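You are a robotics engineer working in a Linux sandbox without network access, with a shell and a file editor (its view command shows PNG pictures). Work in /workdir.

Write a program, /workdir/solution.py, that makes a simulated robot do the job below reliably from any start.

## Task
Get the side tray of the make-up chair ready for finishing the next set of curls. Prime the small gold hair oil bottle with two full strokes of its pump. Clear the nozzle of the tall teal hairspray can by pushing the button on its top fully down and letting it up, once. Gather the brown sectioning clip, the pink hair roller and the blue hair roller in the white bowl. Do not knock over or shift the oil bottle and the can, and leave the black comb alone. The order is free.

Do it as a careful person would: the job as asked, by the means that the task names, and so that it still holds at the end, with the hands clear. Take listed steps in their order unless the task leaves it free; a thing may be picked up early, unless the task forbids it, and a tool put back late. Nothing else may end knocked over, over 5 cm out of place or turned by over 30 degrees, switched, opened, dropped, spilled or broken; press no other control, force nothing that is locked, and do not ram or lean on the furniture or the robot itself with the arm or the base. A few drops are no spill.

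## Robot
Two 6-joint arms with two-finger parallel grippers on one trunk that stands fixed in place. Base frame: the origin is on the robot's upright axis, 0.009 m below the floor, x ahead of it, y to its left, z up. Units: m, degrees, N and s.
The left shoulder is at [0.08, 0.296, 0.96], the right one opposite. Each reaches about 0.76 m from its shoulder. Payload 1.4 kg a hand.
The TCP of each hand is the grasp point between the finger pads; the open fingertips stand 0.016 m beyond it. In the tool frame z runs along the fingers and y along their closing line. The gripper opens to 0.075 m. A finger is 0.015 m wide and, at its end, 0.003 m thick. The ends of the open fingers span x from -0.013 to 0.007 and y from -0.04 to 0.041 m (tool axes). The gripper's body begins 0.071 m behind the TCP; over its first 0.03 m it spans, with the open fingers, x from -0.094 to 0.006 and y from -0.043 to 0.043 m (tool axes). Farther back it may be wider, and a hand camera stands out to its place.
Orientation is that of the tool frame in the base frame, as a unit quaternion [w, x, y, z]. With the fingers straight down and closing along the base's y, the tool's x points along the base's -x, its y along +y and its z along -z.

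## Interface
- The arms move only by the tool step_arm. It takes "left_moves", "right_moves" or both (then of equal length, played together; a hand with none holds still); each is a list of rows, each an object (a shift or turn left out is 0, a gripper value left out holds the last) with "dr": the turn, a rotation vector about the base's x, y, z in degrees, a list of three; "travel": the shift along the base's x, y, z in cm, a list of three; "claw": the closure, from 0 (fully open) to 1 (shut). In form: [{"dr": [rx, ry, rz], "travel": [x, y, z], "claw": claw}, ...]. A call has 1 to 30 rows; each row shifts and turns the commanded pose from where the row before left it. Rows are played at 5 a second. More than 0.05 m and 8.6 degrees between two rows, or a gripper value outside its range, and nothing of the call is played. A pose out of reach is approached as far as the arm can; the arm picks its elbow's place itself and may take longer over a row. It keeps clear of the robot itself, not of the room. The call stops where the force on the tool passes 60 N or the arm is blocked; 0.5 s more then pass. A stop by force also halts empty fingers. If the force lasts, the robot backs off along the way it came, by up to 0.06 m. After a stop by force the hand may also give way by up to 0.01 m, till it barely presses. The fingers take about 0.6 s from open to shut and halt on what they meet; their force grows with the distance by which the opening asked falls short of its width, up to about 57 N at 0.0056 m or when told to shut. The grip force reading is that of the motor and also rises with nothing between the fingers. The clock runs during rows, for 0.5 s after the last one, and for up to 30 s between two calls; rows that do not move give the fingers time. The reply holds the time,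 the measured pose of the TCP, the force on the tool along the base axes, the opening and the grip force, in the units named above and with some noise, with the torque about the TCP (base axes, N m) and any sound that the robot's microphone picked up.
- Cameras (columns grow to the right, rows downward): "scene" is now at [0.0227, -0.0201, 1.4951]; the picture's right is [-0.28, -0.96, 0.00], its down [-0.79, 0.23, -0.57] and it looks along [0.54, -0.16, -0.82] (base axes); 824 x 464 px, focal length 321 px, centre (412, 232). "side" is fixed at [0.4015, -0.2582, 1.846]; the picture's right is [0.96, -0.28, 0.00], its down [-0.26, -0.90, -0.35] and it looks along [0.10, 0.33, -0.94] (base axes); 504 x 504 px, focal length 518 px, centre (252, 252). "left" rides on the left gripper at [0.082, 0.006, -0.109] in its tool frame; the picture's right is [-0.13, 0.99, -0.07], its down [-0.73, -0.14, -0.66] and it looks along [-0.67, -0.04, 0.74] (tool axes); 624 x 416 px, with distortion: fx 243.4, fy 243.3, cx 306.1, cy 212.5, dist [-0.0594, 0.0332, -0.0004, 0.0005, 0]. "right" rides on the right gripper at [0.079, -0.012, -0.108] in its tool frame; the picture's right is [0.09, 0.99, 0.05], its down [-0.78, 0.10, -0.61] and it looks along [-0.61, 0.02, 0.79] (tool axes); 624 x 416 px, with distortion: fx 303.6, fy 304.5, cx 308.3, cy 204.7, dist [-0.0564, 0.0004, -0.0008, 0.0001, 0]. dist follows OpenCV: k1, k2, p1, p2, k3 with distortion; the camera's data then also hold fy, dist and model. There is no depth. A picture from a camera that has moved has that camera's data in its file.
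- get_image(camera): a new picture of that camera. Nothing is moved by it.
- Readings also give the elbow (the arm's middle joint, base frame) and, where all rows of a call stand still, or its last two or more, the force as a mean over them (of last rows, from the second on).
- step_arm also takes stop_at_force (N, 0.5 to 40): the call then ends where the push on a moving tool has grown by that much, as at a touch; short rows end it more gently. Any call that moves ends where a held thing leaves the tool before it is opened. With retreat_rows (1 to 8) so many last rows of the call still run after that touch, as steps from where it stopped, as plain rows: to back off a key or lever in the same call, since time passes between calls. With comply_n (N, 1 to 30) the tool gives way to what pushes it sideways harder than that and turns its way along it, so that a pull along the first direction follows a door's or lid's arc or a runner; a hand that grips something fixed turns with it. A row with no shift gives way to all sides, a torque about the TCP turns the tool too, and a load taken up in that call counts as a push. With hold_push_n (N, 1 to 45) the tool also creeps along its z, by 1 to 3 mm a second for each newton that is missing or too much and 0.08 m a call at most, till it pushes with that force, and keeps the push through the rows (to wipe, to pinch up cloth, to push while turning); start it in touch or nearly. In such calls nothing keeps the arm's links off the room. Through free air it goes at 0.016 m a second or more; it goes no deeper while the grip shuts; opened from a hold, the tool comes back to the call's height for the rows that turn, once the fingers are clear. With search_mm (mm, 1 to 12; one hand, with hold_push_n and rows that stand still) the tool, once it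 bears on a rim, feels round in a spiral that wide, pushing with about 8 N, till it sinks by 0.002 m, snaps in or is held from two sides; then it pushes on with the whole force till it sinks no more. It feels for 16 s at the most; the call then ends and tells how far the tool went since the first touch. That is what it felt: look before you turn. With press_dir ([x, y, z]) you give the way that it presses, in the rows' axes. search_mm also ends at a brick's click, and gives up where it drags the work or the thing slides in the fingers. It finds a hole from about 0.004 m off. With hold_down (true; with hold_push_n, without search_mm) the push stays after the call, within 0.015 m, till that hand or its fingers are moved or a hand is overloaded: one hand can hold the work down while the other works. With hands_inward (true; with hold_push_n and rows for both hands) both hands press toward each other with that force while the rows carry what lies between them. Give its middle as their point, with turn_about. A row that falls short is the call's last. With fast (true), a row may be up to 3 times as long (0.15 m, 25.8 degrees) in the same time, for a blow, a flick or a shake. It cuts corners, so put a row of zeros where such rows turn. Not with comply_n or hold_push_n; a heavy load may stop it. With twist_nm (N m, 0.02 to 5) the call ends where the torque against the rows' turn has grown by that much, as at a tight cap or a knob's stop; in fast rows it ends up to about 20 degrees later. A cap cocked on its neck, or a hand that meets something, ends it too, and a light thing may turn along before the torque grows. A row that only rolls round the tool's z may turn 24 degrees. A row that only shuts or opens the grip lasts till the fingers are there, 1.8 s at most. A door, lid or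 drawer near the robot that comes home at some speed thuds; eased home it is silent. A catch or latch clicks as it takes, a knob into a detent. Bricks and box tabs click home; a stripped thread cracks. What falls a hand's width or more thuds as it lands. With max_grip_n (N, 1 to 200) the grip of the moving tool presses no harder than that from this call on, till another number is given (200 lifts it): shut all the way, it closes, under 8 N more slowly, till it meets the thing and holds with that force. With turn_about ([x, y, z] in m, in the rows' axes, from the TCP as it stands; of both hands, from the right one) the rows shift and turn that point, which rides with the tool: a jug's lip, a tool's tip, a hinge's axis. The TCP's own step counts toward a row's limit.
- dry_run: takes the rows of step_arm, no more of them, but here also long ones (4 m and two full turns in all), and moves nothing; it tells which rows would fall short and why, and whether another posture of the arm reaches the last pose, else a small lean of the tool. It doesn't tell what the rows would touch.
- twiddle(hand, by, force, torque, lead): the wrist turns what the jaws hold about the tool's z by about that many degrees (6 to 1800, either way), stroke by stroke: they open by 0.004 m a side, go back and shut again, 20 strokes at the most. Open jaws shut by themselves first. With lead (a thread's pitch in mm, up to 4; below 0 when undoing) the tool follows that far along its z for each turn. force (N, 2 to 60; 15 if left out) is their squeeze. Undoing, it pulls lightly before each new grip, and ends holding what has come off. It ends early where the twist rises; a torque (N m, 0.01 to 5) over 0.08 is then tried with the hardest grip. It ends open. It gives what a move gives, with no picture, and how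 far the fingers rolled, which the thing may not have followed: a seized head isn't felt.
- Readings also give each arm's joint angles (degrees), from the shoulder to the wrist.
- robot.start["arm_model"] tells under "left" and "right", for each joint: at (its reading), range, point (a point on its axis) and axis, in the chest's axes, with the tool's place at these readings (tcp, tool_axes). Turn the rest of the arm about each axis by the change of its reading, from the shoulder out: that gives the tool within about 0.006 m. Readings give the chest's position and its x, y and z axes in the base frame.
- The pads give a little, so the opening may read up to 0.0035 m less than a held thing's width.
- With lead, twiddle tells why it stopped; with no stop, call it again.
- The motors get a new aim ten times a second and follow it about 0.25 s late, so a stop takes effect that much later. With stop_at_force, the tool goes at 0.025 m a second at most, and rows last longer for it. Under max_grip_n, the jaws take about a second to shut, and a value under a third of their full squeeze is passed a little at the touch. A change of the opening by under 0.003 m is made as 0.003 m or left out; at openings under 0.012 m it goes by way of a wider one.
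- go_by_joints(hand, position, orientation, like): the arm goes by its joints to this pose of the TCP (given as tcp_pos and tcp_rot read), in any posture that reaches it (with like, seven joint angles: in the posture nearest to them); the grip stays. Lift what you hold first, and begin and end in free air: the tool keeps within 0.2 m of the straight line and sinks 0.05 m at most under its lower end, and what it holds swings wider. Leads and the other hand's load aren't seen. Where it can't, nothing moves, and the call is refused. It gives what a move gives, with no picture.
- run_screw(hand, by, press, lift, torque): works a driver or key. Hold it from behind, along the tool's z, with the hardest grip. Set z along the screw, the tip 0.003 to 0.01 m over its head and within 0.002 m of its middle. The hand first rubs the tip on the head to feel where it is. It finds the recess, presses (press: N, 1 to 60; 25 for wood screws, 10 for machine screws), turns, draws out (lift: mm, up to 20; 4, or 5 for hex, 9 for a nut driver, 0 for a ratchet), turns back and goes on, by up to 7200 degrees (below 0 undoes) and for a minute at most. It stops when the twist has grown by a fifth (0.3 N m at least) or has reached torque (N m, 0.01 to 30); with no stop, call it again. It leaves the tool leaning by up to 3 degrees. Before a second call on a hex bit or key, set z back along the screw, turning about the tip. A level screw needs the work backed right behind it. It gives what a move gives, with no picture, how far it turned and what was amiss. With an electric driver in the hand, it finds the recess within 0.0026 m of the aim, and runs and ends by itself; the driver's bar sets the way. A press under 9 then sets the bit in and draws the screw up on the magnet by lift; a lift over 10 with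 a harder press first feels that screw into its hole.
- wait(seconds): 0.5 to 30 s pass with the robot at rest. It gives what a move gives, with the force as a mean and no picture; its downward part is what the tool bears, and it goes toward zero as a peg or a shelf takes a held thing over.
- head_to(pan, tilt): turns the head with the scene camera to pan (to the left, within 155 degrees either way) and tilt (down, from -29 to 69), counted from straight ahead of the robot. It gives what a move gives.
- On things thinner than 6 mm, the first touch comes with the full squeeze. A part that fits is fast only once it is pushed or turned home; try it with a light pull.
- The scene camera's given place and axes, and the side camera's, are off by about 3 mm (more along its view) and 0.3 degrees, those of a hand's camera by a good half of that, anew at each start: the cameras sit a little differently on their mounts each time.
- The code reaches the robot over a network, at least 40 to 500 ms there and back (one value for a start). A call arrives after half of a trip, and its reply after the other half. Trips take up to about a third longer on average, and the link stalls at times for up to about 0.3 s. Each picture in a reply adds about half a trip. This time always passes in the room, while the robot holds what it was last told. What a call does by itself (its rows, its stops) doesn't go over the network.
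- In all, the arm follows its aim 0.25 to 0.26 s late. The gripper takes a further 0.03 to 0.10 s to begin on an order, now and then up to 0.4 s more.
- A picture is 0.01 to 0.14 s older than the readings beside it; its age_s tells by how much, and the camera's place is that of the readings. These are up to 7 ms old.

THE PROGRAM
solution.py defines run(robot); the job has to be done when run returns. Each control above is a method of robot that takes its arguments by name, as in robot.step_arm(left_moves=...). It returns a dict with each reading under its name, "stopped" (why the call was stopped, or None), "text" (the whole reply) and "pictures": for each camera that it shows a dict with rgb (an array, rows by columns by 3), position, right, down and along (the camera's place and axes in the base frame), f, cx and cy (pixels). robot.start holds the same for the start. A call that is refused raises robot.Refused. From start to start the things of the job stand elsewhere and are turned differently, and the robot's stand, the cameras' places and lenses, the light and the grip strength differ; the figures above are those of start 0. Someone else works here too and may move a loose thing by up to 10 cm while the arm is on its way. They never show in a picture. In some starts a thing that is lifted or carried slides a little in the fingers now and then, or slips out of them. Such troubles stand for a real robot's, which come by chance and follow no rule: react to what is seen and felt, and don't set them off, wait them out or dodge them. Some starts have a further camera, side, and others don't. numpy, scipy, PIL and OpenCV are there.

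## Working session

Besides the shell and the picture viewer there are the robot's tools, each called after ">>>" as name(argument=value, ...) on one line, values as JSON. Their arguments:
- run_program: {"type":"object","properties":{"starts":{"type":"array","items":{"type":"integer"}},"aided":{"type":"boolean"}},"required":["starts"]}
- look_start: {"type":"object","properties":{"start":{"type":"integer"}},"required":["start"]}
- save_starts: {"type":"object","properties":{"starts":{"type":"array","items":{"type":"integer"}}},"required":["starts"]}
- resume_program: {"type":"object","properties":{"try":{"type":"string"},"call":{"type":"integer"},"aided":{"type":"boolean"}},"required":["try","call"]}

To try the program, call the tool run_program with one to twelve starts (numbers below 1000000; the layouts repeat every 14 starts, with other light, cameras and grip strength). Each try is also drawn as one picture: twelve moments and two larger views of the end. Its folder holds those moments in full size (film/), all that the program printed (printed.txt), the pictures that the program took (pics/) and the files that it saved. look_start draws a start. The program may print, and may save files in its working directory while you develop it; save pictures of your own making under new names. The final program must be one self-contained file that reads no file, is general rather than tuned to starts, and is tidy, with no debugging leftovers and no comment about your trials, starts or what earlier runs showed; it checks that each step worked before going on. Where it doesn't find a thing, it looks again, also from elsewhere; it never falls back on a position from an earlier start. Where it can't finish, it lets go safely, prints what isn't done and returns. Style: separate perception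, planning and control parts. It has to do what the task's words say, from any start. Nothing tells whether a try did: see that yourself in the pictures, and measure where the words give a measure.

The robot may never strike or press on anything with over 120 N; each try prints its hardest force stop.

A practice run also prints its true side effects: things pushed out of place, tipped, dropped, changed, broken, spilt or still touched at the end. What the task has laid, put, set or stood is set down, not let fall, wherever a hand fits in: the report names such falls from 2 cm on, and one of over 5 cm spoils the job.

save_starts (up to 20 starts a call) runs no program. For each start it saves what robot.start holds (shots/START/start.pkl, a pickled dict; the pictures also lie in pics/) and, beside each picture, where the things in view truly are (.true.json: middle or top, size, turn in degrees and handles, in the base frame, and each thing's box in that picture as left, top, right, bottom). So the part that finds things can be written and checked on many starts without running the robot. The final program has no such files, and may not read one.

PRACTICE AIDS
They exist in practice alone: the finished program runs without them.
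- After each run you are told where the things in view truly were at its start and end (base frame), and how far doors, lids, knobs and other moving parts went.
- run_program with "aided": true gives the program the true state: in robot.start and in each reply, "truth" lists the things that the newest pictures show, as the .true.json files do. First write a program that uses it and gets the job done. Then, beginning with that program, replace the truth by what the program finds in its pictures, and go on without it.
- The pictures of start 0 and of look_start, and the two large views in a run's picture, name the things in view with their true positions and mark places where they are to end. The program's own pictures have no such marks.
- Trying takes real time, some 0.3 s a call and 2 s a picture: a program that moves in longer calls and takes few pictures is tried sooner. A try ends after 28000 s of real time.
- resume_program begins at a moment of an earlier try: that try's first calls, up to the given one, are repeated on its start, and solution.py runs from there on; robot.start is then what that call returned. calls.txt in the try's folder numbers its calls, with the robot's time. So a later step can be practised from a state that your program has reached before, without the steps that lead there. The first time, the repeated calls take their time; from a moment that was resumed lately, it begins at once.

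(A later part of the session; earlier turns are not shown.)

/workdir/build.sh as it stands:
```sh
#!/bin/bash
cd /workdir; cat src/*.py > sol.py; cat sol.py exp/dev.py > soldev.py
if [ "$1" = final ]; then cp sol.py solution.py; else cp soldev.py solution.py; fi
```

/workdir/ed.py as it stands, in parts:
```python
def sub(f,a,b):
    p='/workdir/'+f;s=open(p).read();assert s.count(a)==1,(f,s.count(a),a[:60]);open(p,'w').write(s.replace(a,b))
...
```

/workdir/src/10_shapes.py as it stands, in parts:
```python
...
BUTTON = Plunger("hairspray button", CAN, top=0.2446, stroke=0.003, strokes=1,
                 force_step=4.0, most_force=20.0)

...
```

```bash
cd /workdir && cat src/30_planning.py
```

```text
# ======================================================================================
# Planning: many poses are tried, and the roomiest and easiest one is taken
# ======================================================================================

LOOKOUT = 0.08          # height over a grasp or a placing from which the hand looks first
CARRY_HEIGHT = 0.09     # of a carried thing's underside, over the tray
HOPELESS = 50.0         # a cost from which on a pose is not used
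SHORTLIST = 500         # so many of the easiest poses are checked for room
DOWNWARD = tool_rotation(0.0, 0.0)

# The target and the lookout are tool poses; contact is the point of the tool that touches.
Plan = namedtuple("Plan", "cost side target lookout opening contact", defaults=[None])
# A thing in the hand, with its pose in the tool frame.
Held = namedtuple("Held", "kind pose")


class Trouble(Exception):
    """A step did not go as planned."""


def load_balls(held):
    if held is None:
        return NO_LOAD
    return np.vstack([beads(held.pose.to_base(np.array([a, b, b])), radius, radius)
                      for a, b, radius in held.kind.rods])


def bowl_distance(points, bowl):
    offset = points - bowl.position
    section = np.stack([norm(offset[..., :2]), offset[..., 2]], -1)
    wall = np.column_stack([BOWL_RADII, BOWL_HEIGHTS]) * bowl.scale
    return np.min([segment_distance(section, a, b) for a, b in zip(wall[:-1], wall[1:])], 0)


def things_distance(points, things):
    """Distance to the nearest of the things; far ones are not measured exactly."""
    distance = np.full(points.shape[:-1], 0.1)
    for thing in things:
        near = np.abs(points[..., :2] - thing.position[:2]).max(-1) < 0.16
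        gaps = [segment_distance(points[near], a, b) - radius for a, b, radius in thing.rods()]
        if thing.kind is BOWL:
            gaps.append(bowl_distance(points[near], thing))
        distance[near] = np.min([distance[near], *gaps], 0)
    return distance


def beyond_limits(joints):
    return np.maximum(np.maximum(JOINT_LOW - joints, joints - JOINT_HIGH), 0).sum(-1)


class Planner:
    """Plans for one arm as it stands, with the other one at rest."""

    def __init__(self, scene, eye, joints, other_arm, reluctance=0.15):
        self.scene, self.eye, self.joints, self.side = scene, eye, joints, eye.side
        self.reluctance = reluctance        # the cost of moving the joints by a radian
        self.rods = scene.tray.rods() + other_arm

    def clearance(self, joints, opening, load=NO_LOAD, ignored=()):
        """The least gap between the arm and what is around it, but for the ignored kinds."""
        centres, radii = self.eye.balls(joints, opening, load)
        local = (centres - self.scene.tray.position) @ turn(UP, self.scene.tray.yaw)
        outside = box_distance(local[..., :2], TRAY_HALF - TRAY_CORNER) - TRAY_CORNER
        gaps = [segment_distance(centres, a, b) - radius for a, b, radius in self.rods]
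        gaps += [np.hypot(outside, np.maximum(local[..., 2] - TRAY_WALL, 0)) - 0.005,
                 np.maximum(outside, local[..., 2]) + 0.015,    # fingertips may go to the floor
                 box_distance(local - BACKREST[0], BACKREST[1]),
                 box_distance(centres - ROBOT_PLATE[0], ROBOT_PLATE[1]),
                 things_distance(centres, self.scene.others(*ignored))]
        return (np.min(gaps, 0) - radii).min(-1)

    def costs(self, dislike, stages, opening, ignored=()):
        """Adds to the dislike of each candidate what its stages cost.

        A stage is a pose for each candidate and the gap wanted there. The arm goes to the first.
        """
        joints = [self.eye.joints_for(pose) for pose, _ in stages]
        costs = dislike + self.reluctance * norm(joints[0] - self.joints)
        costs += 0.3 * joints[0][:, 4] ** 2
        costs[sum(map(beyond_limits, joints)) > 0] = np.inf
        costs[np.argsort(costs)[SHORTLIST:]] = np.inf
        for posture, (_, wanted) in zip(joints, stages):
            usable = costs < HOPELESS
            gap = self.clearance(posture[usable], opening, ignored=ignored)
            costs[usable] += 4 * np.maximum(1 - gap / wanted, 0) ** 2 + 20 * ramp(gap, 0.002, -0.01)
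        return costs

    def best(self, costs, target, lookout, opening):
        i = costs.argmin()
        return Plan(costs[i], self.side, target.pick(i), lookout.pick(i), opening)

    def rest(self, opening):
        """A pose drawn back toward the shoulder, out of the way and out of the head's view."""
        outward = np.sign(ARM_BASES[self.side][1])
        swing, reach = combinations(np.arange(-50, 41, 10) * DEG * outward, [0.17, 0.2, 0.24])
        poses = Pose(ARM_BASES[self.side] + reach[:, None] * heading(swing) + 0.06 * UP,
                     tool_rotation(swing, 15 * DEG))
        change = self.eye.joints_for(poses) - self.joints
        stages = [(self.eye.true_pose(self.joints + share * change), 0.02 + 0.03 * share)
                  for share in np.linspace(1, 0.1, 10)]
        costs = self.costs(2 * reach - 0.5 * outward * swing, stages, opening)
        return self.best(costs, poses, poses, opening)

    def overview(self, spot):
        """A pose from which the hand's camera looks down on the tray around a spot."""
        half_turn, twist, lean, sway = combinations(
            [0, np.pi], np.arange(-60, 61, 20) * DEG, *[np.arange(-45, 46, 15) * DEG] * 2)
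        yaw = self.scene.tray.yaw + np.pi / 2 + half_turn + twist
        rotation = turn(UP, yaw) @ turn(EX, sway) @ turn(EY, -lean) @ DOWNWARD
        poses = Pose(spot - rotation @ (-0.04, 0, 0.19), rotation)
        dislike = twist ** 2 + (lean + 0.2) ** 2 + sway ** 2
        return self.best(self.costs(dislike, [(poses, 0.055)], FULL_OPENING), poses, poses,
                         FULL_OPENING)

    def press(self, plunger):
        """A pose with the edge of a shut finger's end on a plunger, in which the arm is strong.

        The wrist is its weak part, so the hand points down or aside as far as the reach allows.
        """
        top = plunger.top_of(self.scene.things[plunger.kind])
        ahead = bearing(top - ARM_BASES[self.side])
        veer, tilt, finger = combinations(np.arange(-60, 61, 1) * DEG,
                                          np.arange(15, 70, 3) * DEG, [-1, 1])
        rotation = tool_rotation(ahead + veer, tilt, finger * np.pi / 2)
        contact = FINGER_TIP * xyz(1, -finger, 1)
        target = Pose(top - rotate(rotation, contact), rotation)
        lookout = target.shifted(0.035 * UP - 0.02 * (heading(ahead) + heading(ahead + veer)))
        limits = np.array(push_limits(self.side, self.eye.joints_for(target), contact[:, None]))
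        dislike = (6, 20) @ np.maximum(np.log(plunger.most_force / limits), 0) + 0.5 * np.cos(tilt)
        stages = [(lookout, 0.025), (target.shifted(0.012 * UP), 0.02),
                  (target.shifted(-plunger.stroke * UP), 0.02)]
        costs = self.costs(dislike, stages, 0.0, ignored=[plunger.kind])
        return self.best(costs, target, lookout, 0.0)._replace(contact=contact[costs.argmin()])

    def grasp(self, kind):
        """A grasp across a lying thing, from which it can also be laid in the bowl.

        Where the reach calls for it, the grasp is askew, and the closing fingers turn the thing.
        """
        thing = self.scene.things[kind]
        opening = kind.width + 0.02
        half_turn, skew, lean, sway, along = combinations(
            [0, np.pi], np.arange(-30, 31, 15) * DEG, np.arange(-30, 53, 7.5) * DEG,
            np.arange(-21, 22, 7) * DEG, [-0.01, 0, 0.01])
        upright = turn(UP, thing.yaw + half_turn + skew) @ turn(EX, sway)
        rotation = upright @ turn(EY, -lean) @ DOWNWARD
        target = Pose(thing.to_base(xyz(along, 0, 0)), rotation)
        lowest = target.to_base(np.vstack(both_fingers(FINGER_END, opening)))[..., 2].min(-1)
        rise = thing.position[2] - 0.7 * kind.lift - lowest
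        target = target.shifted(upright[..., 2] * (rise / np.cos(sway))[:, None])
        lookout = target.shifted(LOOKOUT * upright[..., 2])
        dislike = lean ** 2 + 0.12 / kind.width * sway ** 2 + 20 * np.abs(along) + 3 * np.abs(skew)
        costs = self.costs(dislike, [(lookout, 0.025), (target, 0.015)], opening, ignored=[kind])
        totals = np.full(len(costs), np.inf)
        for i in distinct_best(-costs, lean[:, None], 0.1, 7):
            totals[i] = costs[i] + min(self.placing(hold(thing, target.pick(i))).cost, HOPELESS)
        return self.best(totals, target, lookout, opening)

    def resting_poses(self, kind):
        """Ways for a thing to lie in the bowl, on its floor or its contents, with their dislike."""
        bowl = self.scene.things[BOWL]
        contents = [thing for thing in self.scene.others(kind) if self.scene.in_bowl(thing.kind)]
        yaw, aside, pitch = combinations(np.arange(0, 360, 15) * DEG,
                                         np.arange(-0.024, 0.025, 0.008), [-0.25, 0, 0.25])
        poses = Pose(bowl.position + aside[:, None] * heading(yaw + np.pi / 2),
                     turn(UP, yaw) @ turn(EY, pitch))
        balls = load_balls(Held(kind, Pose(np.zeros(3), np.eye(3))))
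        heights = np.full(len(yaw), CARRY_HEIGHT)
        for _ in range(14):
            centres = poses.shifted(heights[:, None] * UP).to_base(balls[:, :3])
            heights -= (things_distance(centres, [bowl, *contents]) - balls[:, 3]).min(-1)
        room_left = 0 if contents or kind is CLIP else np.minimum(np.abs(aside), 0.016)
        return poses.shifted(heights[:, None] * UP), 80 * heights - 70 * room_left + np.abs(pitch)

    def placing(self, held):
        """A pose at which the held thing rests in the bowl."""
        poses, dislike = self.resting_poses(held.kind)
        level = np.arcsin(held.pose.rotation[1, 2] * np.sign(held.pose.rotation[1, 1]))
        spins = [0.0] if held.kind is CLIP else np.array([-0.25, 0, 0.25])
        index, spin = combinations(np.flatnonzero(dislike < dislike.min() + 1.6), spins)
        lying = Pose(poses.position[index], poses.rotation[index] @ turn(EX, spin - level))
        target = lying.carrying(held.pose.inverted())
        height = self.scene.tray.position[2] + CARRY_HEIGHT + held.kind.lift
        lookout = target.shifted((height - lying.position[:, 2:]) * UP)
        opening = held.kind.width + 0.009
        costs = self.costs(dislike[index] + spin ** 2, [(lookout, 0.02), (target, 0.008)], opening,
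                           ignored=[held.kind, *filter(self.scene.in_bowl, LOOSE)])
        return self.best(costs, target, lookout, opening)

    def path(self, pose, opening, load):
        """Joint postures that lead to a pose, bent round what stands in the straight way."""
        shares = np.linspace(0, 1, 21)
        line = self.joints + np.outer(shares, self.eye.joints_for(pose) - self.joints)
        gaps = self.clearance(line, opening, load)
        wanted = np.minimum(0.03, np.minimum(gaps[0] + 0.03 * shares, gaps[-1] + 0.03 * shares[::-1]))
        if (gaps > wanted - 0.005).all():
            return line
        waves = np.sin(np.pi * np.outer(shares, [1, 2, 3])) / (1, 2, 4)
        random, bends = np.random.default_rng(0), np.zeros((2, 3, 6))
        for size in (0.25, 0.2, 0.15, 0.1, 0.06, 0.03):
            bends = np.vstack([bends, bends[1] + size * random.normal(size=(50, 3, 6))])
            paths = line + waves @ bends
            lack = np.maximum(wanted - self.clearance(paths, opening, load), 0)
            costs = (norm(np.diff(paths, axis=1)).sum(-1) + 30 * lack.sum(-1) + 100 * lack.max(-1)
                     + 10 * beyond_limits(paths).sum(-1))
            order = np.argsort(costs)
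            bends = np.stack([bends[order[0]], bends[order[:6]].mean(0)])
        if (lack[order[0]] > np.maximum(0.6 * wanted, 0.005)).any():
            raise Trouble("there is no free way for the arm")
        return paths[order[0]]


def hold(thing, tool_pose):
    """A thing as it sits between the fingers once they have shut on it."""
    across = tool_pose.rotation[:, 1]
    skew = (bearing(across) - thing.yaw) % np.pi - np.pi / 2
    pose = tool_pose.inverted().carrying(Pose(thing.position, turn(UP, thing.yaw + skew)))
    return Held(thing.kind, pose.shifted(-pose.position[1] * EY))


def following(pose, before, now):
    """A pose moved along with a thing whose place is now known better."""
    twist = turn(UP, now.yaw - before.yaw)
    return Pose(now.position + twist @ (pose.position - before.position), twist @ pose.rotation)
```

```bash
cd /workdir && cat src/40_control.py
```

```text
# ======================================================================================
# Control
# ======================================================================================

GRIP_FORCE = 14.0
ROWS_PER_CALL = 30
SWAY = np.array([0.5, 1.5, -2.4, 1.5, 1, 1]) * DEG      # beyond the friction, yet the TCP stays


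def tool_steps(side, path):
    """The tool's shifts and turns from each posture of a path to the next."""
    poses = pose_at(side, path)
    return (np.diff(poses.position, axis=0),
            rotation_vector(poses.rotation[1:] @ inverse(poses.rotation[:-1])))


def row_shares(side, path, longest_shift, longest_turn):
    """How many rows each step of a path takes."""
    shifts, turns = tool_steps(side, path)
    return np.maximum(norm(shifts) / longest_shift, norm(turns) / longest_turn)


class Arm:
    """Moves one arm. Poses are true ones, as its camera has located the hand."""

    def __init__(self, robot, side):
        self.robot, self.side = robot, side
        self.read(robot.start)
        self.aim = self.joints
        self.trim = np.zeros(6)     # what has to be added to an aim to overcome the friction
        self.held = None
        self.eye = HandEye(side, self.joints, self.opening,
                           robot.start["pictures"].get(side) or self.picture())

    def read(self, reply):
        """Takes a reply's readings. What the joints' rounding lost is made up from the TCP's."""
        side = self.side
        joints = (np.delete(reply[f"{side}_joint angles"], 2) - (0, 0, 0, 0, 90, 0)) * DEG
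        if side == "left":
            joints *= (-1, 1, 1, 1, -1, -1)
        rotation = Rotation.from_quat(np.roll(reply[f"{side}_tcp_rot"], -1)).as_matrix()
        self.joints = joints_near(side, joints, Pose(np.array(reply[f"{side}_tcp_pos"]), rotation))
        self.opening = reply[f"{side}_grip_width"]

    @property
    def flex(self):
        return FLEX * (self.aim - self.joints)

    @property
    def pose(self):
        return self.eye.true_pose(self.joints - self.flex)

    def picture(self):
        return self.robot.get_image(camera=self.side)["pictures"][self.side]

    def view(self):
        view = View(self.picture())
        self.joints = joints_near(self.side, self.joints, self.eye.read_pose(view))
        return self.eye.take(view, self.joints - self.flex, self.opening, load_balls(self.held))

    def send(self, aims, opening=None):
        """One call that goes through these joint aims; gives why it was stopped, if it was."""
        rows = [{"travel": (100 * shift).round(5).tolist(), "dr": (twist / DEG).round(5).tolist()}
                for shift, twist in zip(*tool_steps(self.side, np.vstack([self.aim, aims])))]
        if opening is not None:
            rows[0]["claw"] = float(np.clip(1 - opening / FULL_OPENING, 0, 1))
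        reply = self.robot.step_arm(**{f"{self.side}_moves": rows}, max_grip_n=GRIP_FORCE)
        self.read(reply)
        self.aim = self.joints if reply["stopped"] else aims[-1]
        return reply["stopped"]

    def play(self, aims, opening=None, still=2):
        """Goes through the joint aims, one for each row, and stays for some rows."""
        aims = np.vstack([*aims, *[aims[-1]] * still])
        for first in range(0, len(aims), ROWS_PER_CALL):
            stopped = self.send(aims[first:first + ROWS_PER_CALL], opening)
            if stopped:
                self.regain()
                raise Trouble(stopped)

    def regain(self):
        """A stop leaves the aim unknown: rises into free air and sways both ways to find it."""
        self.trim = np.zeros(6)
        self.send(self.line_to(self.pose.shifted(0.05 * UP)))
        centre, readings = self.aim, []
        for sway in (SWAY, -SWAY):
            self.send(centre + np.outer([0.5, 1, 1, 0.5, 0, 0, 0], sway))
            readings.append(self.joints)
        self.aim = np.mean(readings, 0)

    def follow(self, path, pace, opening=None):
        """Eases along a path of joint aims; pace is the longest shift in a row."""
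        marks = np.append(0, np.cumsum(row_shares(self.side, path, pace, 7.5 * DEG) + 1e-9))
        time = np.linspace(0, 1, int(1.5 * marks[-1]) + 3)[1:]
        places = marks[-1] * time ** 2 * (3 - 2 * time)
        self.play(np.column_stack([np.interp(places, marks, joint) for joint in path.T]), opening)

    def travel(self, path, opening=None):
        self.trim = np.zeros(6)
        self.follow(np.vstack([self.aim, path[1:]]), 0.025 if self.held else 0.04, opening)

    def line_to(self, pose):
        """The joint aims along a straight line to a nearby pose."""
        begin = self.eye.true_pose(self.aim - self.trim)
        shares = np.linspace(0.1, 1, 10)[:, None]
        path = self.eye.joints_for(Pose(
            begin.position + shares * (pose.position - begin.position),
            Rotation.from_rotvec(shares * turn_between(begin, pose)).as_matrix() @ begin.rotation))
        return np.clip(path + self.trim, JOINT_LOW - JOINT_RESERVE, JOINT_HIGH + JOINT_RESERVE)

    def slide(self, pose, pace=0.012):
        self.follow(np.vstack([self.aim, self.line_to(pose)]), pace)

    def settle(self, pose, tolerance=0.0015, corrections=4):
        """Slides to a pose and makes up for what the soft joints fall short by."""
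        self.slide(pose)
        for _ in range(corrections):
            if norm(pose.position - self.pose.position) < tolerance:
                return
            lack = self.eye.joints_for(pose) - self.joints + self.flex
            self.trim = np.clip(self.trim + lack, -2 * DEG, 2 * DEG)
            self.slide(pose)

    def relax(self):
        """Aims the joints where they are, so that their friction holds back no push."""
        self.trim = np.zeros(6)
        self.play([self.joints])

    def lift(self, height):
        pose, self.trim = self.pose, np.zeros(6)
        self.slide(pose.shifted(height * UP), pace=0.015)

    def set_opening(self, opening):
        self.play([self.aim], opening, still=3)


class Push:
    """Pushes straight down with a chosen force on what lies just under the fingertips.

    The joints are springs, so each is aimed beyond its place in step with its lever. The push
    then has no sideways part that would tip a bottle. The shoulder alone, which moves the hand
    plumb, follows what gives way; it is aimed farther by what its friction takes.
    """

    SHOULDER = np.eye(6)[1]
    PACE = 0.016

    def __init__(self, arm, contact):
        self.arm = arm
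        joints = arm.joints + arm.eye.error[:6]
        self.per_newton = (1 + FLEX) * trail_per_newton(arm.side, joints, contact)
        self.per_metre = self.SHOULDER / -levers(arm.side, joints, contact)[1, 2]
        self.most_lasting, self.most_passing = push_limits(arm.side, joints, contact)
        self.friction_down = self.friction_up = np.zeros(6)
        self.touch = arm.joints
        self.states = [(0.0, 0.0)]      # force and depth below the touch, for each step made

    def nod(self, drop):
        """Lowers the hand by the shoulder, or raises it; gives what the friction took."""
        arm, way = self.arm, np.sign(drop)
        goal = arm.joints + drop * self.per_metre
        aim = arm.aim + (goal + way * 0.3 * DEG - arm.aim) * self.SHOULDER
        for _ in range(8):
            arm.play([aim])
            lack = (goal - arm.joints) * self.SHOULDER
            if way * lack[1] < 0.0012 * self.per_metre[1]:
                break
            aim = aim + lack
        return way * np.clip(way * (arm.aim - arm.joints), 0, 1.6 * DEG) * self.SHOULDER

    def touch_down(self, gap):
        level = self.arm.pose.position[2] - gap
        self.friction_up = self.nod(-0.003)
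        self.friction_down = self.nod(self.arm.pose.position[2] - level - 0.001)
        self.touch = self.arm.joints

    def aims_for(self, states, friction):
        return self.touch + np.array(states) @ (self.per_newton, self.per_metre) + friction

    def rise_to(self, force, depth):
        """Pushes harder, expecting the fingers to end at about this depth."""
        self.states.append((force, depth))
        goal = self.aims_for((force, depth), self.friction_down)
        self.arm.follow(np.linspace(self.arm.aim, goal, 4), self.PACE)

    def bear_down(self, force, depth):
        """Gives one firmer push and eases off in the same call; gives the force reached."""
        arm, (force_now, depth_now) = self.arm, self.states[-1]
        calm = force < 0.94 * self.most_passing
        one_newton = np.array([arm.aim, arm.aim + self.per_newton])
        step = (0.5 if calm else 1) / row_shares(arm.side, one_newton, 0.046, 8.3 * DEG)[0]
        top = min(force, self.most_passing + 1.25 * step)
        forces = np.concatenate([np.arange(top, force_now, -step)[::-1], [top] * (2 if calm else 0),
                                 np.arange(top, 0.85 * force_now, -step) - step])
        depths = np.interp(forces, (force_now, force), (depth_now, depth))
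        arm.play(self.aims_for(np.column_stack([forces, depths]), self.friction_down))
        return top

    def let_up(self, gap):
        """Goes back through the states of the push, and lifts off."""
        arm = self.arm
        if norm(arm.aim - arm.joints) > 3 * DEG:
            arm.follow(np.vstack([arm.aim, self.aims_for(self.states[:-1][::-1] or self.states,
                                                         self.friction_up)]), self.PACE)
        below = (arm.joints - self.touch)[1] / self.per_metre[1]
        self.nod(-max(below + gap, 0.002))
        arm.trim = arm.aim - arm.joints
```

```bash
cd /workdir && cat src/50_task.py; cat exp/dev.py; cat ed.py dv.sh pv.sh ov.py
```

```text
# ======================================================================================
# Task
# ======================================================================================

ATTEMPTS = 6
HOVER = 0.009           # gap over a plunger at which the fingers are lined up with it
STIFFEST_SPRING = 4000  # N per m, of a plunger
HARD_STOP = 7000        # N per m from which on a plunger counts as lying on its stop
HEAD_LOOKS = ((-15, 50), (10, 55), (-40, 55), (-15, 65), (-15, 35))     # pan and tilt, degrees


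class Job:
    def __init__(self, robot):
        self.robot = robot
        self.arms = {side: Arm(robot, side) for side in ARM_BASES}
        self.scene = None
        self.resting = set()
        self.strokes = {PUMP: [], BUTTON: []}       # for each stroke made, whether it was full
        self.origin = None                          # the tool's pose at the last grasp

    # ---------------------------------------------------------------- looking

    def head_view(self, picture=None):
        view = View(picture or self.robot.get_image(camera="scene")["pictures"]["scene"])
        for arm in self.arms.values():
            view.cover_balls(*arm.eye.balls(arm.joints, arm.opening))
        return view

    def find_scene(self):
        view = self.head_view(self.robot.start["pictures"].get("scene"))
        tray = find_tray(view)
        for pan, tilt in HEAD_LOOKS:
            if tray is None:
                self.robot.head_to(pan=pan, tilt=tilt)
                view = self.head_view()
                tray = find_tray(view)
        if tray is None:
            raise Trouble("the tray was not found")
        self.scene = Scene(tray)
        self.scene.search(view, BULKY)

    def look(self, arm):
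        """Updates the hand's and the things' places from a new picture; gives the kinds seen."""
        view = arm.view()
        seen = arm.eye.learn(view, self.scene)
        if arm.eye.located and self.scene.missing and view.axes[2, 2] < -0.5:
            seen |= self.scene.search(view.placed(*arm.eye.camera()))
        if self.scene.missing.intersection(STANDING):
            self.scene.search(self.head_view(), BULKY)
        return seen

    def look_at(self, arm, kind):
        if kind not in self.look(arm):
            self.scene.missing.add(kind)
            raise Trouble(f"the {kind.name} is not where it was")
        return self.scene.things[kind]

    def look_over(self, along, sides=tuple(ARM_BASES)):
        """Looks down on the tray at a place along its length."""
        spot = self.scene.tray.to_base(along * EX[None])[0]
        plan = self.choose(lambda planner: planner.overview(spot), sides)
        return self.look(self.go_to(plan))

    def find(self, kind):
        for along in (-0.1, 0.0, -0.16, 0.1):
            if kind in self.scene.missing:
                self.attempt(self.look_over, along)
        if kind in self.scene.missing:
            self.rest_arms()
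            self.scene.search(self.head_view(), BULKY)
        if kind in self.scene.missing:
            raise Trouble(f"the {kind.name} was not found")

    def locate_hand(self, side):
        for along in (-0.06, 0.0, -0.12, 0.06):
            if not self.arms[side].eye.located:
                self.attempt(self.look_over, along, [side])
        if not self.arms[side].eye.located:
            raise Trouble(f"the {side} hand's camera does not make out the tray")

    # ---------------------------------------------------------------- getting there

    def planner(self, side, at_once=False):
        """Unless the move follows at once, the other arm will have been drawn back."""
        arm = self.arms[side]
        other = next(other for other in self.arms.values() if other is not arm)
        rods = arm_rods(other.side, other.joints) if other.side in self.resting or at_once else []
        return Planner(self.scene, arm.eye, arm.joints, rods)

    def choose(self, make_plan, sides, tries=0):
        """The best plan. With each try that was made, it keeps closer to where the arms are."""
        planners = [self.planner(side) for side in sides]
        for planner in planners:
            planner.reluctance += 0.6 * tries
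        plan = min(map(make_plan, planners),
                   key=lambda plan: plan.cost + 0.4 * (plan.side in self.resting))
        if plan.cost >= HOPELESS:
            raise Trouble("no hand can get there")
        return plan

    def travel(self, plan):
        arm = self.arms[plan.side]
        path = self.planner(plan.side, at_once=True).path(
            plan.lookout, max(plan.opening, arm.opening), load_balls(arm.held))
        arm.travel(path, None if arm.held else plan.opening)

    def rest_arms(self, but=None):
        for side, arm in self.arms.items():
            if side != but and side not in self.resting:
                self.travel(self.planner(side, at_once=True).rest(arm.opening))
                self.resting.add(side)

    def go_to(self, plan):
        self.rest_arms(but=plan.side)
        self.resting.discard(plan.side)
        self.travel(plan)
        return self.arms[plan.side]

    def approach(self, kind, make_plan, sides=tuple(ARM_BASES)):
        """Goes to a plan's lookout and plans anew, till the look from there bears the plan out."""
        arm = None
        for tries in range(ATTEMPTS):
            self.find(kind)
            plan = self.choose(make_plan, sides, tries if arm else 0)
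            if arm is self.arms[plan.side] and (
                    norm(plan.lookout.position - arm.pose.position) < 0.025
                    and norm(turn_between(arm.pose, plan.lookout)) < 0.2):
                return arm, plan
            if not self.arms[plan.side].eye.located:
                self.locate_hand(plan.side)
                continue
            arm = self.go_to(plan)
            if kind not in self.look(arm):
                self.scene.missing.add(kind)
        raise Trouble(f"the hand did not get a steady view of the {kind.name}")

    def line_up(self, arm, kind, wanted_pose, tolerance):
        """Looks and corrects till the hand is at the pose that the thing's place calls for."""
        def miss():
            offset = arm.pose.position - wanted_pose(thing).position
            return max(norm(offset[:2]), 0.2 * offset[2], -0.7 * offset[2])

        first = thing = self.scene.things[kind]
        for _ in range(5):
            if miss() >= tolerance:
                arm.settle(wanted_pose(thing), 0.7 * tolerance)
            thing = self.look_at(arm, kind)
            if norm(thing.position - first.position) > 0.015 or abs(thing.yaw - first.yaw) > 0.3:
                raise Trouble(f"the {kind.name} has moved")
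            if miss() < tolerance:
                break
        if miss() > 2 * tolerance:
            raise Trouble(f"the hand could not be lined up with the {kind.name}")
        return thing

    # ---------------------------------------------------------------- pressing

    def work(self, plunger):
        """Makes the strokes that a plunger still lacks."""
        arm, plan = self.approach(plunger.kind, lambda planner: planner.press(plunger))
        if arm.opening > 0.002:
            arm.set_opening(0.0)
        rotation = plan.target.rotation

        def over(thing, height):
            return Pose(plunger.top_of(thing) + height * UP - rotation @ plan.contact, rotation)

        self.line_up(arm, plunger.kind, lambda seen: over(seen, 0.022), 0.004)
        while len(self.strokes[plunger]) < plunger.strokes:
            self.line_up(arm, plunger.kind, lambda seen: over(seen, HOVER), 0.002)
            self.stroke(arm, plunger, plan.contact)
        arm.lift(0.015)
        arm.slide(plan.lookout)

    def stroke(self, arm, plunger, contact):
        """Pushes harder step by step, watching the plunger, till it is down; then lets it up."""
        def travel(thing):
            offset = arm.pose.to_base(contact[None])[0] - plunger.top_of(thing)
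            if norm(offset[:2]) > 0.0065:
                raise Trouble(f"the fingers are off the middle of the {plunger.name}")
            return -offset[2]

        arm.relax()
        push = Push(arm, contact)
        limit = min(plunger.most_force, push.most_lasting)
        forces = np.linspace(0, limit, int(limit / plunger.force_step + 1.7))[1:]
        push.touch_down(-travel(self.scene.things[plunger.kind]))
        travels, full = [0.0], False
        try:
            travels = [travel(self.look_at(arm, plunger.kind))]
            for force in forces:
                expected = travels[-1] + 0.35 * (plunger.stroke - travels[-1])
                push.rise_to(force, expected - travels[0])
                travels.append(travel(self.look_at(arm, plunger.kind)))
                full = (len(travels) > 2 and travels[-2] > 0.55 * plunger.stroke
                        and travels[-1] - travels[-2] < forces[0] / HARD_STOP)
                if full:
                    break
            else:
                needed = limit + STIFFEST_SPRING * max(plunger.stroke - travels[-1], 0)
                reached = push.bear_down(min(needed + 4, plunger.most_force + 1),
                                         plunger.stroke - travels[0])
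                full = reached > min(needed, plunger.most_force) - 1
                travels.append(plunger.stroke)
        finally:
            if max(travels) > 0.6 * plunger.stroke:
                self.strokes[plunger].append(full)
            push.let_up(HOVER)

    # ---------------------------------------------------------------- gathering

    def check_grip(self, arm):
        kind = arm.held.kind
        if not 0.5 * kind.width < arm.opening < kind.width + 0.008:
            raise Trouble(f"the {kind.name} is not between the fingers")

    def pick(self, kind):
        arm, plan = self.approach(kind, lambda planner: planner.grasp(kind))
        planned = self.scene.things[kind]
        way_up = unit(plan.lookout.position - plan.target.position)
        hover = plan.target.shifted((1.7 * kind.lift + 0.01) * way_up)
        thing = self.line_up(arm, kind, lambda seen: following(hover, planned, seen), 0.004)
        arm.settle(following(plan.target, planned, thing), corrections=2)
        self.origin = arm.pose
        arm.held = hold(self.scene.things.pop(kind), arm.pose)
        arm.set_opening(0.0)
        self.check_grip(arm)
        arm.slide(arm.pose.shifted(LOOKOUT * way_up))
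        self.check_grip(arm)
        return arm

    def let_go(self, arm):
        kind, pose = arm.held.kind, arm.pose.carrying(arm.held.pose)
        arm.set_opening(kind.width + 0.009)
        arm.held = None
        self.scene.note(Thing(kind, pose.position, bearing(pose.rotation[:, 0])))
        arm.lift(LOOKOUT)

    def gather(self, kind):
        self.find(BOWL)
        self.find(kind)
        if self.scene.in_bowl(kind):
            return
        arm = self.pick(kind)
        _, plan = self.approach(BOWL, lambda planner: planner.placing(arm.held), [arm.side])
        self.check_grip(arm)
        arm.settle(plan.lookout.shifted(-0.015 * UP), 0.003, corrections=2)
        arm.settle(plan.target, 0.003, corrections=1)
        self.let_go(arm)
        self.look(arm)

    # ---------------------------------------------------------------- the whole job

    def recover(self):
        """After trouble: puts a held thing back where it lay and raises the hands."""
        for side, arm in self.arms.items():
            if arm.held and arm.opening < 0.5 * arm.held.kind.width:
                self.scene.missing.add(arm.held.kind)
                arm.held = None
            if arm.held:
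                kind = arm.held.kind
                if norm(arm.pose.position - self.origin.position) > 0.02:
                    self.travel(Plan(0, side, self.origin, self.origin.shifted(CARRY_HEIGHT * UP), 0))
                    arm.settle(self.origin, 0.003, corrections=2)
                self.let_go(arm)
                self.scene.missing.add(kind)
            elif side not in self.resting:
                arm.lift(max(0.03, self.scene.tray.position[2] + CARRY_HEIGHT - arm.pose.position[2]))

    def attempt(self, step, *arguments):
        """Runs a step; tells whether it went well."""
        try:
            step(*arguments)
        except (Trouble, self.robot.Refused) as trouble:
            print(f"{step.__name__}: {trouble}")
            return False
        return True

    def persist(self, step, *arguments):
        for _ in range(ATTEMPTS):
            if self.attempt(step, *arguments):
                return
            self.attempt(self.recover)

    def undone(self):
        lacks = [f"the {plunger.name} got {sum(made)} of {plunger.strokes} sure full strokes"
                 for plunger, made in self.strokes.items() if sum(made) < plunger.strokes]
        return lacks + [f"the {kind.name} is not in the bowl" for kind in LOOSE
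                        if not self.scene or kind in self.scene.missing
                        or not self.scene.in_bowl(kind)]

    def do(self):
        if not self.attempt(self.find_scene):
            return
        for plunger in (PUMP, BUTTON):
            self.persist(self.work, plunger)
        for kind in LOOSE:
            self.persist(self.gather, kind)
        self.persist(self.rest_arms)


def run(robot):
    job = Job(robot)
    job.do()
    lacks = job.undone()
    print("Not done: " + "; ".join(lacks) if lacks else "The tray is ready.")


# ---- development wrapper
import pickle, time
np.set_printoptions(suppress=True,linewidth=250)
LOG=[];_run=run;_print=print;TXT=[]
def print(*a): TXT.append(' '.join(map(str,a)))
class Rec:
    def __init__(s,r): s.r=r; s.start=r.start; s.Refused=r.Refused; LOG.append(('start',{},r.start)); s.last=dict(r.start); s.T={t['name']:t for t in r.start.get('truth',[])}
    def __getattr__(s,n):
        f=getattr(s.r,n)
        def g(**k):
            o=f(**k); LOG.append((n,k,o)); s.last.update(o); s.T.update({t['name']:t for t in o.get('truth',[])})
            return o
        return g
SHORT={CAN:'can',BOTTLE:'bot',BOWL:'bowl',BLUE_ROLLER:'blue',PINK_ROLLER:'pink',CLIP:'clip',TRAY:'tray'}
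TN={CAN:'teal hairspray button',BOTTLE:'hair oil bottle',BOWL:'tint bowl',BLUE_ROLLER:'medium hair roller',PINK_ROLLER:'small hair roller',CLIP:'sectioning clip'}
def overlay(view,things,name):
    im=view.rgb[:,:,::-1].astype(np.uint8).copy()
    cv2.drawContours(im,cv2.findContours(view.covered,cv2.RETR_LIST,1)[0],-1,(0,0,255))
    for t in things:
        _,px,_,_,sh=traced(view,t,things)
        for p in px[sh]: cv2.circle(im,tuple(np.rint(p*8).astype(int).tolist()),6,(0,255,0),-1,cv2.LINE_AA,3)
    cv2.putText(im,name,(5,18),0,.6,(0,255,255),2);cv2.imwrite(f'o_{name}.jpg',im)
def wrap(cls,name,after):
    f=getattr(cls,name)
    def g(*a,**k):
        t=time.process_time();o=f(*a,**k);after(o,time.process_time()-t,*a,**k);return o
    g.__name__=name;setattr(cls,name,g)
def _learn(o,dt,eye,view,scene):
    v=view.placed(*eye.camera());ts=[*scene.things.values(),scene.tray]
    print(f'  #{len(LOG)-1} look {eye.side[0]} t={REC.last["clock"]:.0f} err',(eye.error[:6]/DEG).round(1),(eye.error[6:]*1000).round(),' '.join('%s %.2f/%.1f'%(SHORT[t.kind],*edge_score(v,t,ts,2)) for t in ts if edge_score(v,t,ts,2)[1]>.1),'miss',[SHORT[k] for k in scene.missing],f'{dt:.1f}s')
    overlay(v,ts,f'{len(LOG)-1:03d}')
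wrap(HandEye,'learn',_learn)
STATES=[];_l2=HandEye.learn
def _dump(eye,scene): return dict(eye={k:(tuple(v) if isinstance(v,Pose) else copy.copy(v)) for k,v in vars(eye).items()},things={SHORT[t.kind]:(t.position,t.yaw,t.scale,scene.doubts[t.kind]) for t in [*scene.things.values(),scene.tray]},missing=[SHORT[k] for k in scene.missing])
def _l3(eye,view,scene):
    b=_dump(eye,scene);o=_l2(eye,view,scene);STATES.append((len(LOG)-1,np.packbits(view.covered),b,_dump(eye,scene)));return o
HandEye.learn=_l3
_st=search_tray
def search_tray(view,kind,*a):
    t=time.process_time();o=_st(view,kind,*a);tr=REC.T.get(TN[kind])
    print(f'  search {SHORT[kind]} {o[1]:.2f} at',o[0].position.round(3),f'{o[0].yaw/DEG:.0f}','true',tr and (tr['centre'],tr.get('yaw')),f'{time.process_time()-t:.1f}s');return o
def _choose(p,dt,job,*a):
    pl=job.planner(p.side);R=p.target.rotation
    print(f'plan {p.side} cost {p.cost:.2f} at',p.target.position.round(3),f'tilt {np.arccos(-R[2,2].clip(-1,1))/DEG:.0f} q',(pl.eye.joints_for(p.target)/DEG).round(),f'{dt:.1f}s')
wrap(Job,'choose',_choose)
wrap(Arm,'settle',lambda o,dt,arm,pose,*a,**k:print(f'   #{len(LOG)-1} settle',((arm.pose.position-pose.position)*1000).round(1),'trim',(arm.trim/DEG).round(1),'F',REC.last.get(arm.side+'_mean force')))
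wrap(Arm,'set_opening',lambda o,dt,arm,w:print(f'   #{len(LOG)-1} opening {w:.3f} ->',arm.opening,REC.last[arm.side+'_finger_force'],arm.held and REC.T.get(TN[arm.held.kind],{}).get('centre')))
def _push(o,dt,p,f,*a):
    print(f'   #{len(LOG)-1} push {f:.1f}{"*%.2f"%o if o else ""}/{p.most_lasting:.0f},{p.most_passing:.0f} F',REC.last.get(p.arm.side+'_mean force'),'lag',((p.arm.aim-p.arm.joints)/DEG).round(1),[(REC.T[n]['now'],REC.T[n]['handles'][0]) for n in ['oil pump' if p.arm.pose.position[2]<.97 else 'teal hairspray button'] if n in REC.T])
wrap(Push,'touch_down',_push);wrap(Push,'let_up',_push);wrap(Push,'rise_to',_push);wrap(Push,'bear_down',_push)
wrap(Push,'nod',lambda o,dt,p,d:print(f'   #{len(LOG)-1} nod {d*1000:.1f} {o[1]/DEG:.2f}'))
ONLY_PRESS=True
if ONLY_PRESS: Job.gather=lambda s,k:None
def _at(th,dt,job,arm,kind):
    if kind in (CAN,BOTTLE):
        off=arm.pose.to_base((FINGER_TIP*(1,-np.sign(arm.pose.rotation[2,1]),1))[None])[0]-th.to_base((PUMP if kind is BOTTLE else BUTTON).top*UP[None])[0]
        print('     tip',(off@turn(UP,bearing(arm.pose.rotation[:,2]))*1000).round(1),f'scale {th.scale:.3f}')
wrap(Job,'look_at',_at)
def run(robot):
    global REC
    REC=Rec(robot)
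    try: _run(REC)
    finally:
        pickle.dump(STATES,open('states.pkl','wb'));pickle.dump(LOG,open('log.pkl','wb'));open('dev.txt','w').write('\n'.join(TXT)+'\n')
        _print('\n'.join(t[:160] for t in TXT if not t.startswith((' ','plan'))))
def sub(f,a,b):
    p='/workdir/'+f;s=open(p).read();assert s.count(a)==1,(f,s.count(a),a[:60]);open(p,'w').write(s.replace(a,b))
def between(f,a,b,new):
    p='/workdir/'+f;s=open(p).read();assert s.count(a)==1,(f,s.count(a),a);i=s.index(a);j=s.index(b,i+1) if b else len(s);open(p,'w').write(s[:i]+new+s[j:])
H,S,A,V,SC,P,C,T=['src/'+x for x in '00_head.py 10_shapes.py 12_arm_model.py 20_vision.py 25_scene.py 30_planning.py 40_control.py 50_task.py'.split()]
#!/bin/bash
# dv.sh run from to
sed -n "${2:-1},${3:-9999}p" /workdir/runs/$1/dev.txt | sed -E 's/ +/ /g; s/ [0-9.]+s$//; s/ miss \[\]//; s/ trim \[[^]]*\]//; s/\[ /[/g' | cut -c1-200
#!/bin/bash
for r in "$@"; do echo "== $r"; grep -E "push|tip|^[a-oq-z]" /workdir/runs/$r/dev.txt | sed -E 's/ +/ /g; s/\[ /[/g; s/ scale.*//' | awk '/push/{printf "\n%s",$0;next}{printf " |%s",$0}' | cut -c1-220; echo; done
import sys,glob,cv2
from common import grid
d=glob.glob(f'/workdir/runs/{sys.argv[1]}*')[0]
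fs=[f'{d}/o_{int(n):03d}.jpg' for n in sys.argv[2:]] or sorted(glob.glob(d+'/o_*.jpg'))
ims=[cv2.imread(f) for f in fs]
n=2 if len(ims)<=6 else 3 if len(ims)<=12 else 5
if n==5: ims=[cv2.resize(i,None,fx=.6,fy=.6,interpolation=cv2.INTER_AREA) for i in ims]
cv2.imwrite('/workdir/v/a.png',grid(ims,n))
```

```bash
cd /workdir && python3 - <<'E'
from ed import *
sub(S,"force_step=4.0, most_force=20.0","force_step=4.0, most_force=26.0")
sub('exp/dev.py',"ONLY_PRESS=True","ONLY_PRESS=False")
E
./build.sh; cat common.py; ls runs | tail -12; nproc
```

```text
import pickle,json,glob,cv2,numpy as np
def load(s):
    d=pickle.load(open(f'/workdir/shots/{s}/start.pkl','rb'))
    T={}
    for f in glob.glob(f'/workdir/shots/{s}/pics/*.true.json'):
        for t in json.load(open(f))['things']: T[t['name']]=t
    return d,T
def proj(p,X):
    X=np.atleast_2d(np.array(X,float))-np.array(p['position'])
    x=X@np.array(p['right']);y=X@np.array(p['down']);z=X@np.array(p['along'])
    x=x/z;y=y/z
    if p.get('dist') is not None:
        k1,k2,p1,p2,k3=p['dist'];r=x*x+y*y;g=1+k1*r+k2*r*r+k3*r**3
        x,y=x*g+2*p1*x*y+p2*(r+2*x*x),y*g+p1*(r+2*y*y)+2*p2*x*y
    return np.stack([p['f']*x+p['cx'],p.get('fy',p['f'])*y+p['cy']],-1)
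def grid(ims,n):
    ims=list(ims)
    while len(ims)%n: ims.append(np.zeros_like(ims[0]))
    return np.vstack([np.hstack(ims[i:i+n]) for i in range(0,len(ims),n)])
def crop(im,c,w,h,k):
    M=np.array([[k,0,-k*(c[0]-w/2)],[0,k,-k*(c[1]-h/2)]],float)
    return cv2.warpAffine(im,M,(int(w*k),int(h*k)),flags=cv2.INTER_CUBIC)
def trayframe(T):
    b=np.array(T['tint bowl']['centre']);c=np.array(T['teal hairspray button']['centre']);m=np.array(T['medium hair roller']['centre'])
    o=np.array(T['hair oil bottle']['centre'])
    a=np.arctan2(*((c+o)/2-m)[1::-1])-np.radians(5.5)
    R=np.array([[np.cos(a),-np.sin(a),0],[np.sin(a),np.cos(a),0],[0,0,1]])
    return np.array([b[0],b[1],T['tint bowl']['foot_top_z'][0]]),R
def rect(p,O,R,z,ur,vr,res):
    u,v=np.meshgrid(np.arange(*ur,res),np.arange(vr[1],vr[0],-res))
    X=O+np.stack([u.ravel(),v.ravel(),np.full(u.size,z)],-1)@R.T
    m=proj(p,X).reshape(*u.shape,2).astype(np.float32)
    return cv2.remap(p['rgb'][:,:,::-1],m[...,0],m[...,1],cv2.INTER_CUBIC)
def pics(run):
    L=pickle.load(open(glob.glob(f'/workdir/runs/{run}*/log.pkl')[0],'rb'));out=[];last={}
    for n,k,o in L:
        if not isinstance(o,dict): continue
        last={**last,**o}
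        for c,p in o.get('pictures',{}).items(): out.append((c,p,dict(last)))
    return out
def tr(o): return {t['name']:t for t in o['truth']}
def circ(c,r,n=48):
    a=np.linspace(0,2*np.pi,n);return np.array(c)+np.stack([r*np.cos(a),r*np.sin(a),0*a],-1)
def draw(im,p,X,col=(0,255,0),k=1):
    X=np.array(X)
    if ((X-p['position'])@p['along']).min()<.01: return
    q=proj(p,X)
    if abs(q).max()>3000: return
    cv2.polylines(im,[np.round(((q+.5)*k-.5)*16).astype(np.int32)],False,col,1,cv2.LINE_AA,4)
def traytrue(T):
    O,R=trayframe(T);a=.036
    return O+R@[-.0017,.0275,0],R@np.array([[np.cos(a),-np.sin(a),0],[np.sin(a),np.cos(a),0],[0,0,1]])
import os
def allshots(): return sorted(int(x) for x in os.listdir('/workdir/shots'))
def cliptrue(T):
    c=T['sectioning clip'];a=np.radians(c['yaw'])
    return (np.array(c['centre'])+T['brown clip jaw']['centre'])/2,a
018_start12
019_start0
019_start2
019_start4
020_start0
021_start1
021_start2
021_start5
021_start7
022_start2
023_start2
024_start2
2
```

View /workdir/start0/pics/000_scene.png

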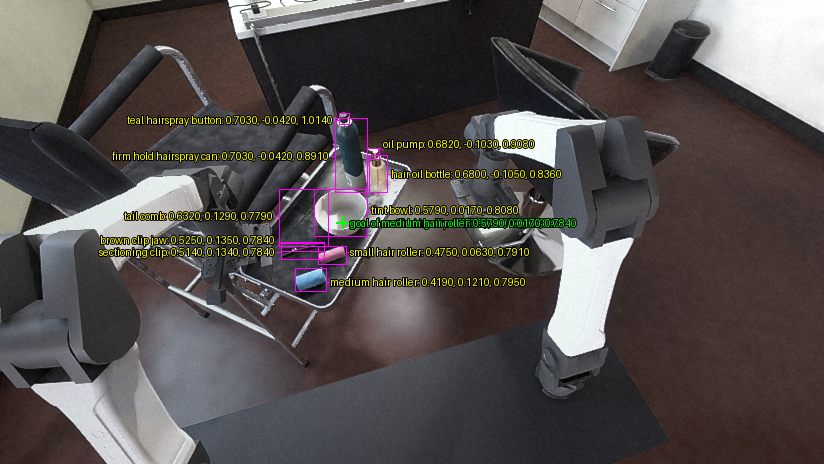

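>>> run_program(starts=[2,1,0,12], aided=true)

```text
start 2: the program ran to its end; ended at 558 s after 320 calls; force stops 0; side effects: spilled 4 ml or g; picture: runs/025_start2/film.png
truly, at the start (base frame, m): oil pump middle [0.707, -0.054, 0.899], slid to -0.0 (shut 0.0, open 0.007); teal hairspray button middle [0.73, 0.006, 1.006], slid to -0.0 (shut 0.0, open 0.003); sectioning clip middle [0.568, 0.211, 0.776], turned 137.0 degrees; tint bowl middle [0.608, 0.069, 0.8], turned 96.0 degrees; small hair roller middle [0.504, 0.117, 0.783], turned 96.0 degrees; medium hair roller middle [0.45, 0.177, 0.787], turned 96.0 degrees; brown clip jaw middle [0.575, 0.22, 0.776], turned to -0.0 degrees (shut 0.0, open 32.0); tail comb middle [0.664, 0.179, 0.771], turned 136.0 degrees; hair oil bottle middle [0.706, -0.056, 0.828], turned 126.0 degrees; firm hold hairspray can middle [0.73, 0.006, 0.883], turned 68.0 degrees
truly, at the end (base frame, m): oil pump middle [0.723, -0.047, 0.899], slid to -0.0 (shut 0.0, open 0.007); teal hairspray button middle [0.73, 0.006, 1.006], slid to -0.0 (shut 0.0, open 0.003); sectioning clip middle [0.603, 0.061, 0.802], turned 127.0 degrees; tint bowl middle [0.608, 0.069, 0.8], turned 95.0 degrees; small hair roller middle [0.592, 0.052, 0.787], turned 135.0 degrees; medium hair roller middle [0.627, 0.079, 0.791], turned 119.0 degrees
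truly, parts that move: oil pump slides from 0 (shut) to 7 (open) mm: -0 at the start, -0 to 2.1 on the way, -0 at the end; teal hairspray button slides from 0 (shut) to 3 (open) mm: -0 at the start, -0 to 3 on the way, -0 at the end; brown clip jaw turns from 0 (shut) to 32 (open) degrees: -0 at the start, -0 to -0 on the way, -0 at the end
work: stopped in row 6 (right hand): the arm was blocked (hand on something outside); the commanded pose is now the measured one
work: stopped in row 6 (right hand): the arm was blocked (hand on something outside); the commanded pose is now the measured one
work: row 1 steps farther than a row can; nothing moved
work: row 1 steps farther than a row can; nothing moved
work: the fingers are off the middle of the hairspray button
Not done: the oil pump got 0 of 2 sure full strokes

start 1: the program ran to its end; ended at 278 s after 138 calls; force stops 0; side effects: none; picture: runs/025_start1/film.png
truly, at the start (base frame, m): oil pump middle [0.659, -0.279, 0.907], slid to -0.0 (shut 0.0, open 0.007); teal hairspray button middle [0.68, -0.218, 1.014], slid to -0.0 (shut 0.0, open 0.003); sectioning clip middle [0.491, -0.01, 0.783], turned 142.0 degrees; tint bowl middle [0.556, -0.159, 0.807], turned 97.0 degrees; small hair roller middle [0.452, -0.113, 0.79], turned 97.0 degrees; medium hair roller middle [0.396, -0.054, 0.794], turned 97.0 degrees; hair oil bottle middle [0.657, -0.281, 0.836], turned 127.0 degrees; firm hold hairspray can middle [0.68, -0.218, 0.89], turned 69.0 degrees; brown clip jaw middle [0.497, 0.0, 0.783], turned to -0.0 degrees (shut 0.0, open 32.0); tail comb middle [0.61, -0.047, 0.779], turned 137.0 degrees
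truly, at the end (base frame, m): oil pump middle [0.659, -0.279, 0.907], slid to -0.0 (shut 0.0, open 0.007); teal hairspray button middle [0.68, -0.218, 1.014], slid to -0.0 (shut 0.0, open 0.003); sectioning clip middle [0.559, -0.157, 0.802], turned -114.0 degrees; tint bowl middle [0.556, -0.159, 0.807], turned 97.0 degrees; small hair roller middle [0.536, -0.148, 0.794], turned 62.0 degrees; medium hair roller middle [0.576, -0.165, 0.799], turned 72.0 degrees
truly, parts that move: oil pump slides from 0 (shut) to 7 (open) mm: -0 at the start, -0 to 4.2 on the way, -0 at the end; teal hairspray button slides from 0 (shut) to 3 (open) mm: -0 at the start, -0 to 3 on the way, -0 at the end; brown clip jaw turns from 0 (shut) to 32 (open) degrees: -0 at the start, -0 to -0 on the way, -0 at the end
The tray is ready.

start 0: the program ran to its end; ended at 285 s after 156 calls; force stops 0; side effects: none; picture: runs/025_start0/film.png
truly, at the start (base frame, m): oil pump middle [0.682, -0.103, 0.908], slid to -0.0 (shut 0.0, open 0.007); teal hairspray button middle [0.703, -0.042, 1.014], slid to -0.0 (shut 0.0, open 0.003); sectioning clip middle [0.514, 0.134, 0.784], turned 90.0 degrees; tint bowl middle [0.579, 0.017, 0.808], turned 97.0 degrees; small hair roller middle [0.475, 0.063, 0.791], turned 97.0 degrees; medium hair roller middle [0.419, 0.121, 0.795], turned 97.0 degrees; brown clip jaw middle [0.525, 0.135, 0.784], turned to -0.0 degrees (shut 0.0, open 32.0); tail comb middle [0.632, 0.129, 0.779], turned 137.0 degrees; hair oil bottle middle [0.68, -0.105, 0.836], turned 127.0 degrees; firm hold hairspray can middle [0.703, -0.042, 0.891], turned 69.0 degrees
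truly, at the end (base frame, m): oil pump middle [0.682, -0.101, 0.908], slid to -0.0 (shut 0.0, open 0.007); teal hairspray button middle [0.703, -0.042, 1.014], slid to -0.0 (shut 0.0, open 0.003); sectioning clip middle [0.572, 0.032, 0.805], turned 56.0 degrees; tint bowl middle [0.578, 0.021, 0.808], turned 102.0 degrees; small hair roller middle [0.562, 0.037, 0.795], turned 44.0 degrees; medium hair roller middle [0.597, 0.012, 0.799], turned 64.0 degrees
truly, parts that move: oil pump slides from 0 (shut) to 7 (open) mm: -0 at the start, -0 to 7 on the way, -0 at the end; teal hairspray button slides from 0 (shut) to 3 (open) mm: -0 at the start, -0 to 3 on the way, -0 at the end; brown clip jaw turns from 0 (shut) to 32 (open) degrees: -0 at the start, -0 to -0 on the way, -0 at the end
The tray is ready.

start 12: the program ran to its end; ended at 335 s after 160 calls; force stops 0; side effects: none; picture: runs/025_start12/film.png
truly, at the start (base frame, m): oil pump middle [0.601, 0.079, 0.905], slid to -0.0 (shut 0.0, open 0.007); teal hairspray button middle [0.623, 0.139, 1.012], slid to -0.0 (shut 0.0, open 0.003); sectioning clip middle [0.439, 0.356, 0.782], turned -65.0 degrees; tint bowl middle [0.5, 0.201, 0.806], turned 96.0 degrees; small hair roller middle [0.397, 0.249, 0.789], turned 96.0 degrees; medium hair roller middle [0.342, 0.309, 0.793], turned 96.0 degrees; brown clip jaw middle [0.429, 0.35, 0.782], turned to -0.0 degrees (shut 0.0, open 32.0); tail comb middle [0.556, 0.311, 0.777], turned 136.0 degrees; firm hold hairspray can middle [0.623, 0.139, 0.889], turned 68.0 degrees; hair oil bottle middle [0.599, 0.078, 0.834], turned 126.0 degrees
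truly, at the end (base frame, m): oil pump middle [0.602, 0.08, 0.905], slid to -0.0 (shut 0.0, open 0.007); teal hairspray button middle [0.623, 0.139, 1.012], slid to -0.0 (shut 0.0, open 0.003); sectioning clip middle [0.504, 0.207, 0.813], turned -93.0 degrees; tint bowl middle [0.483, 0.205, 0.806], turned 96.0 degrees; small hair roller middle [0.498, 0.201, 0.793], turned 73.0 degrees; medium hair roller middle [0.467, 0.207, 0.797], turned 73.0 degrees; brown clip jaw middle [0.492, 0.206, 0.813], turned to -0.0 degrees (shut 0.0, open 32.0)
truly, parts that move: oil pump slides from 0 (shut) to 7 (open) mm: -0 at the start, -0 to 7 on the way, -0 at the end; teal hairspray button slides from 0 (shut) to 3 (open) mm: -0 at the start, -0 to 3 on the way, -0 at the end; brown clip jaw turns from 0 (shut) to 32 (open) degrees: -0 at the start, -0 to -0 on the way, -0 at the end
The tray is ready.
```

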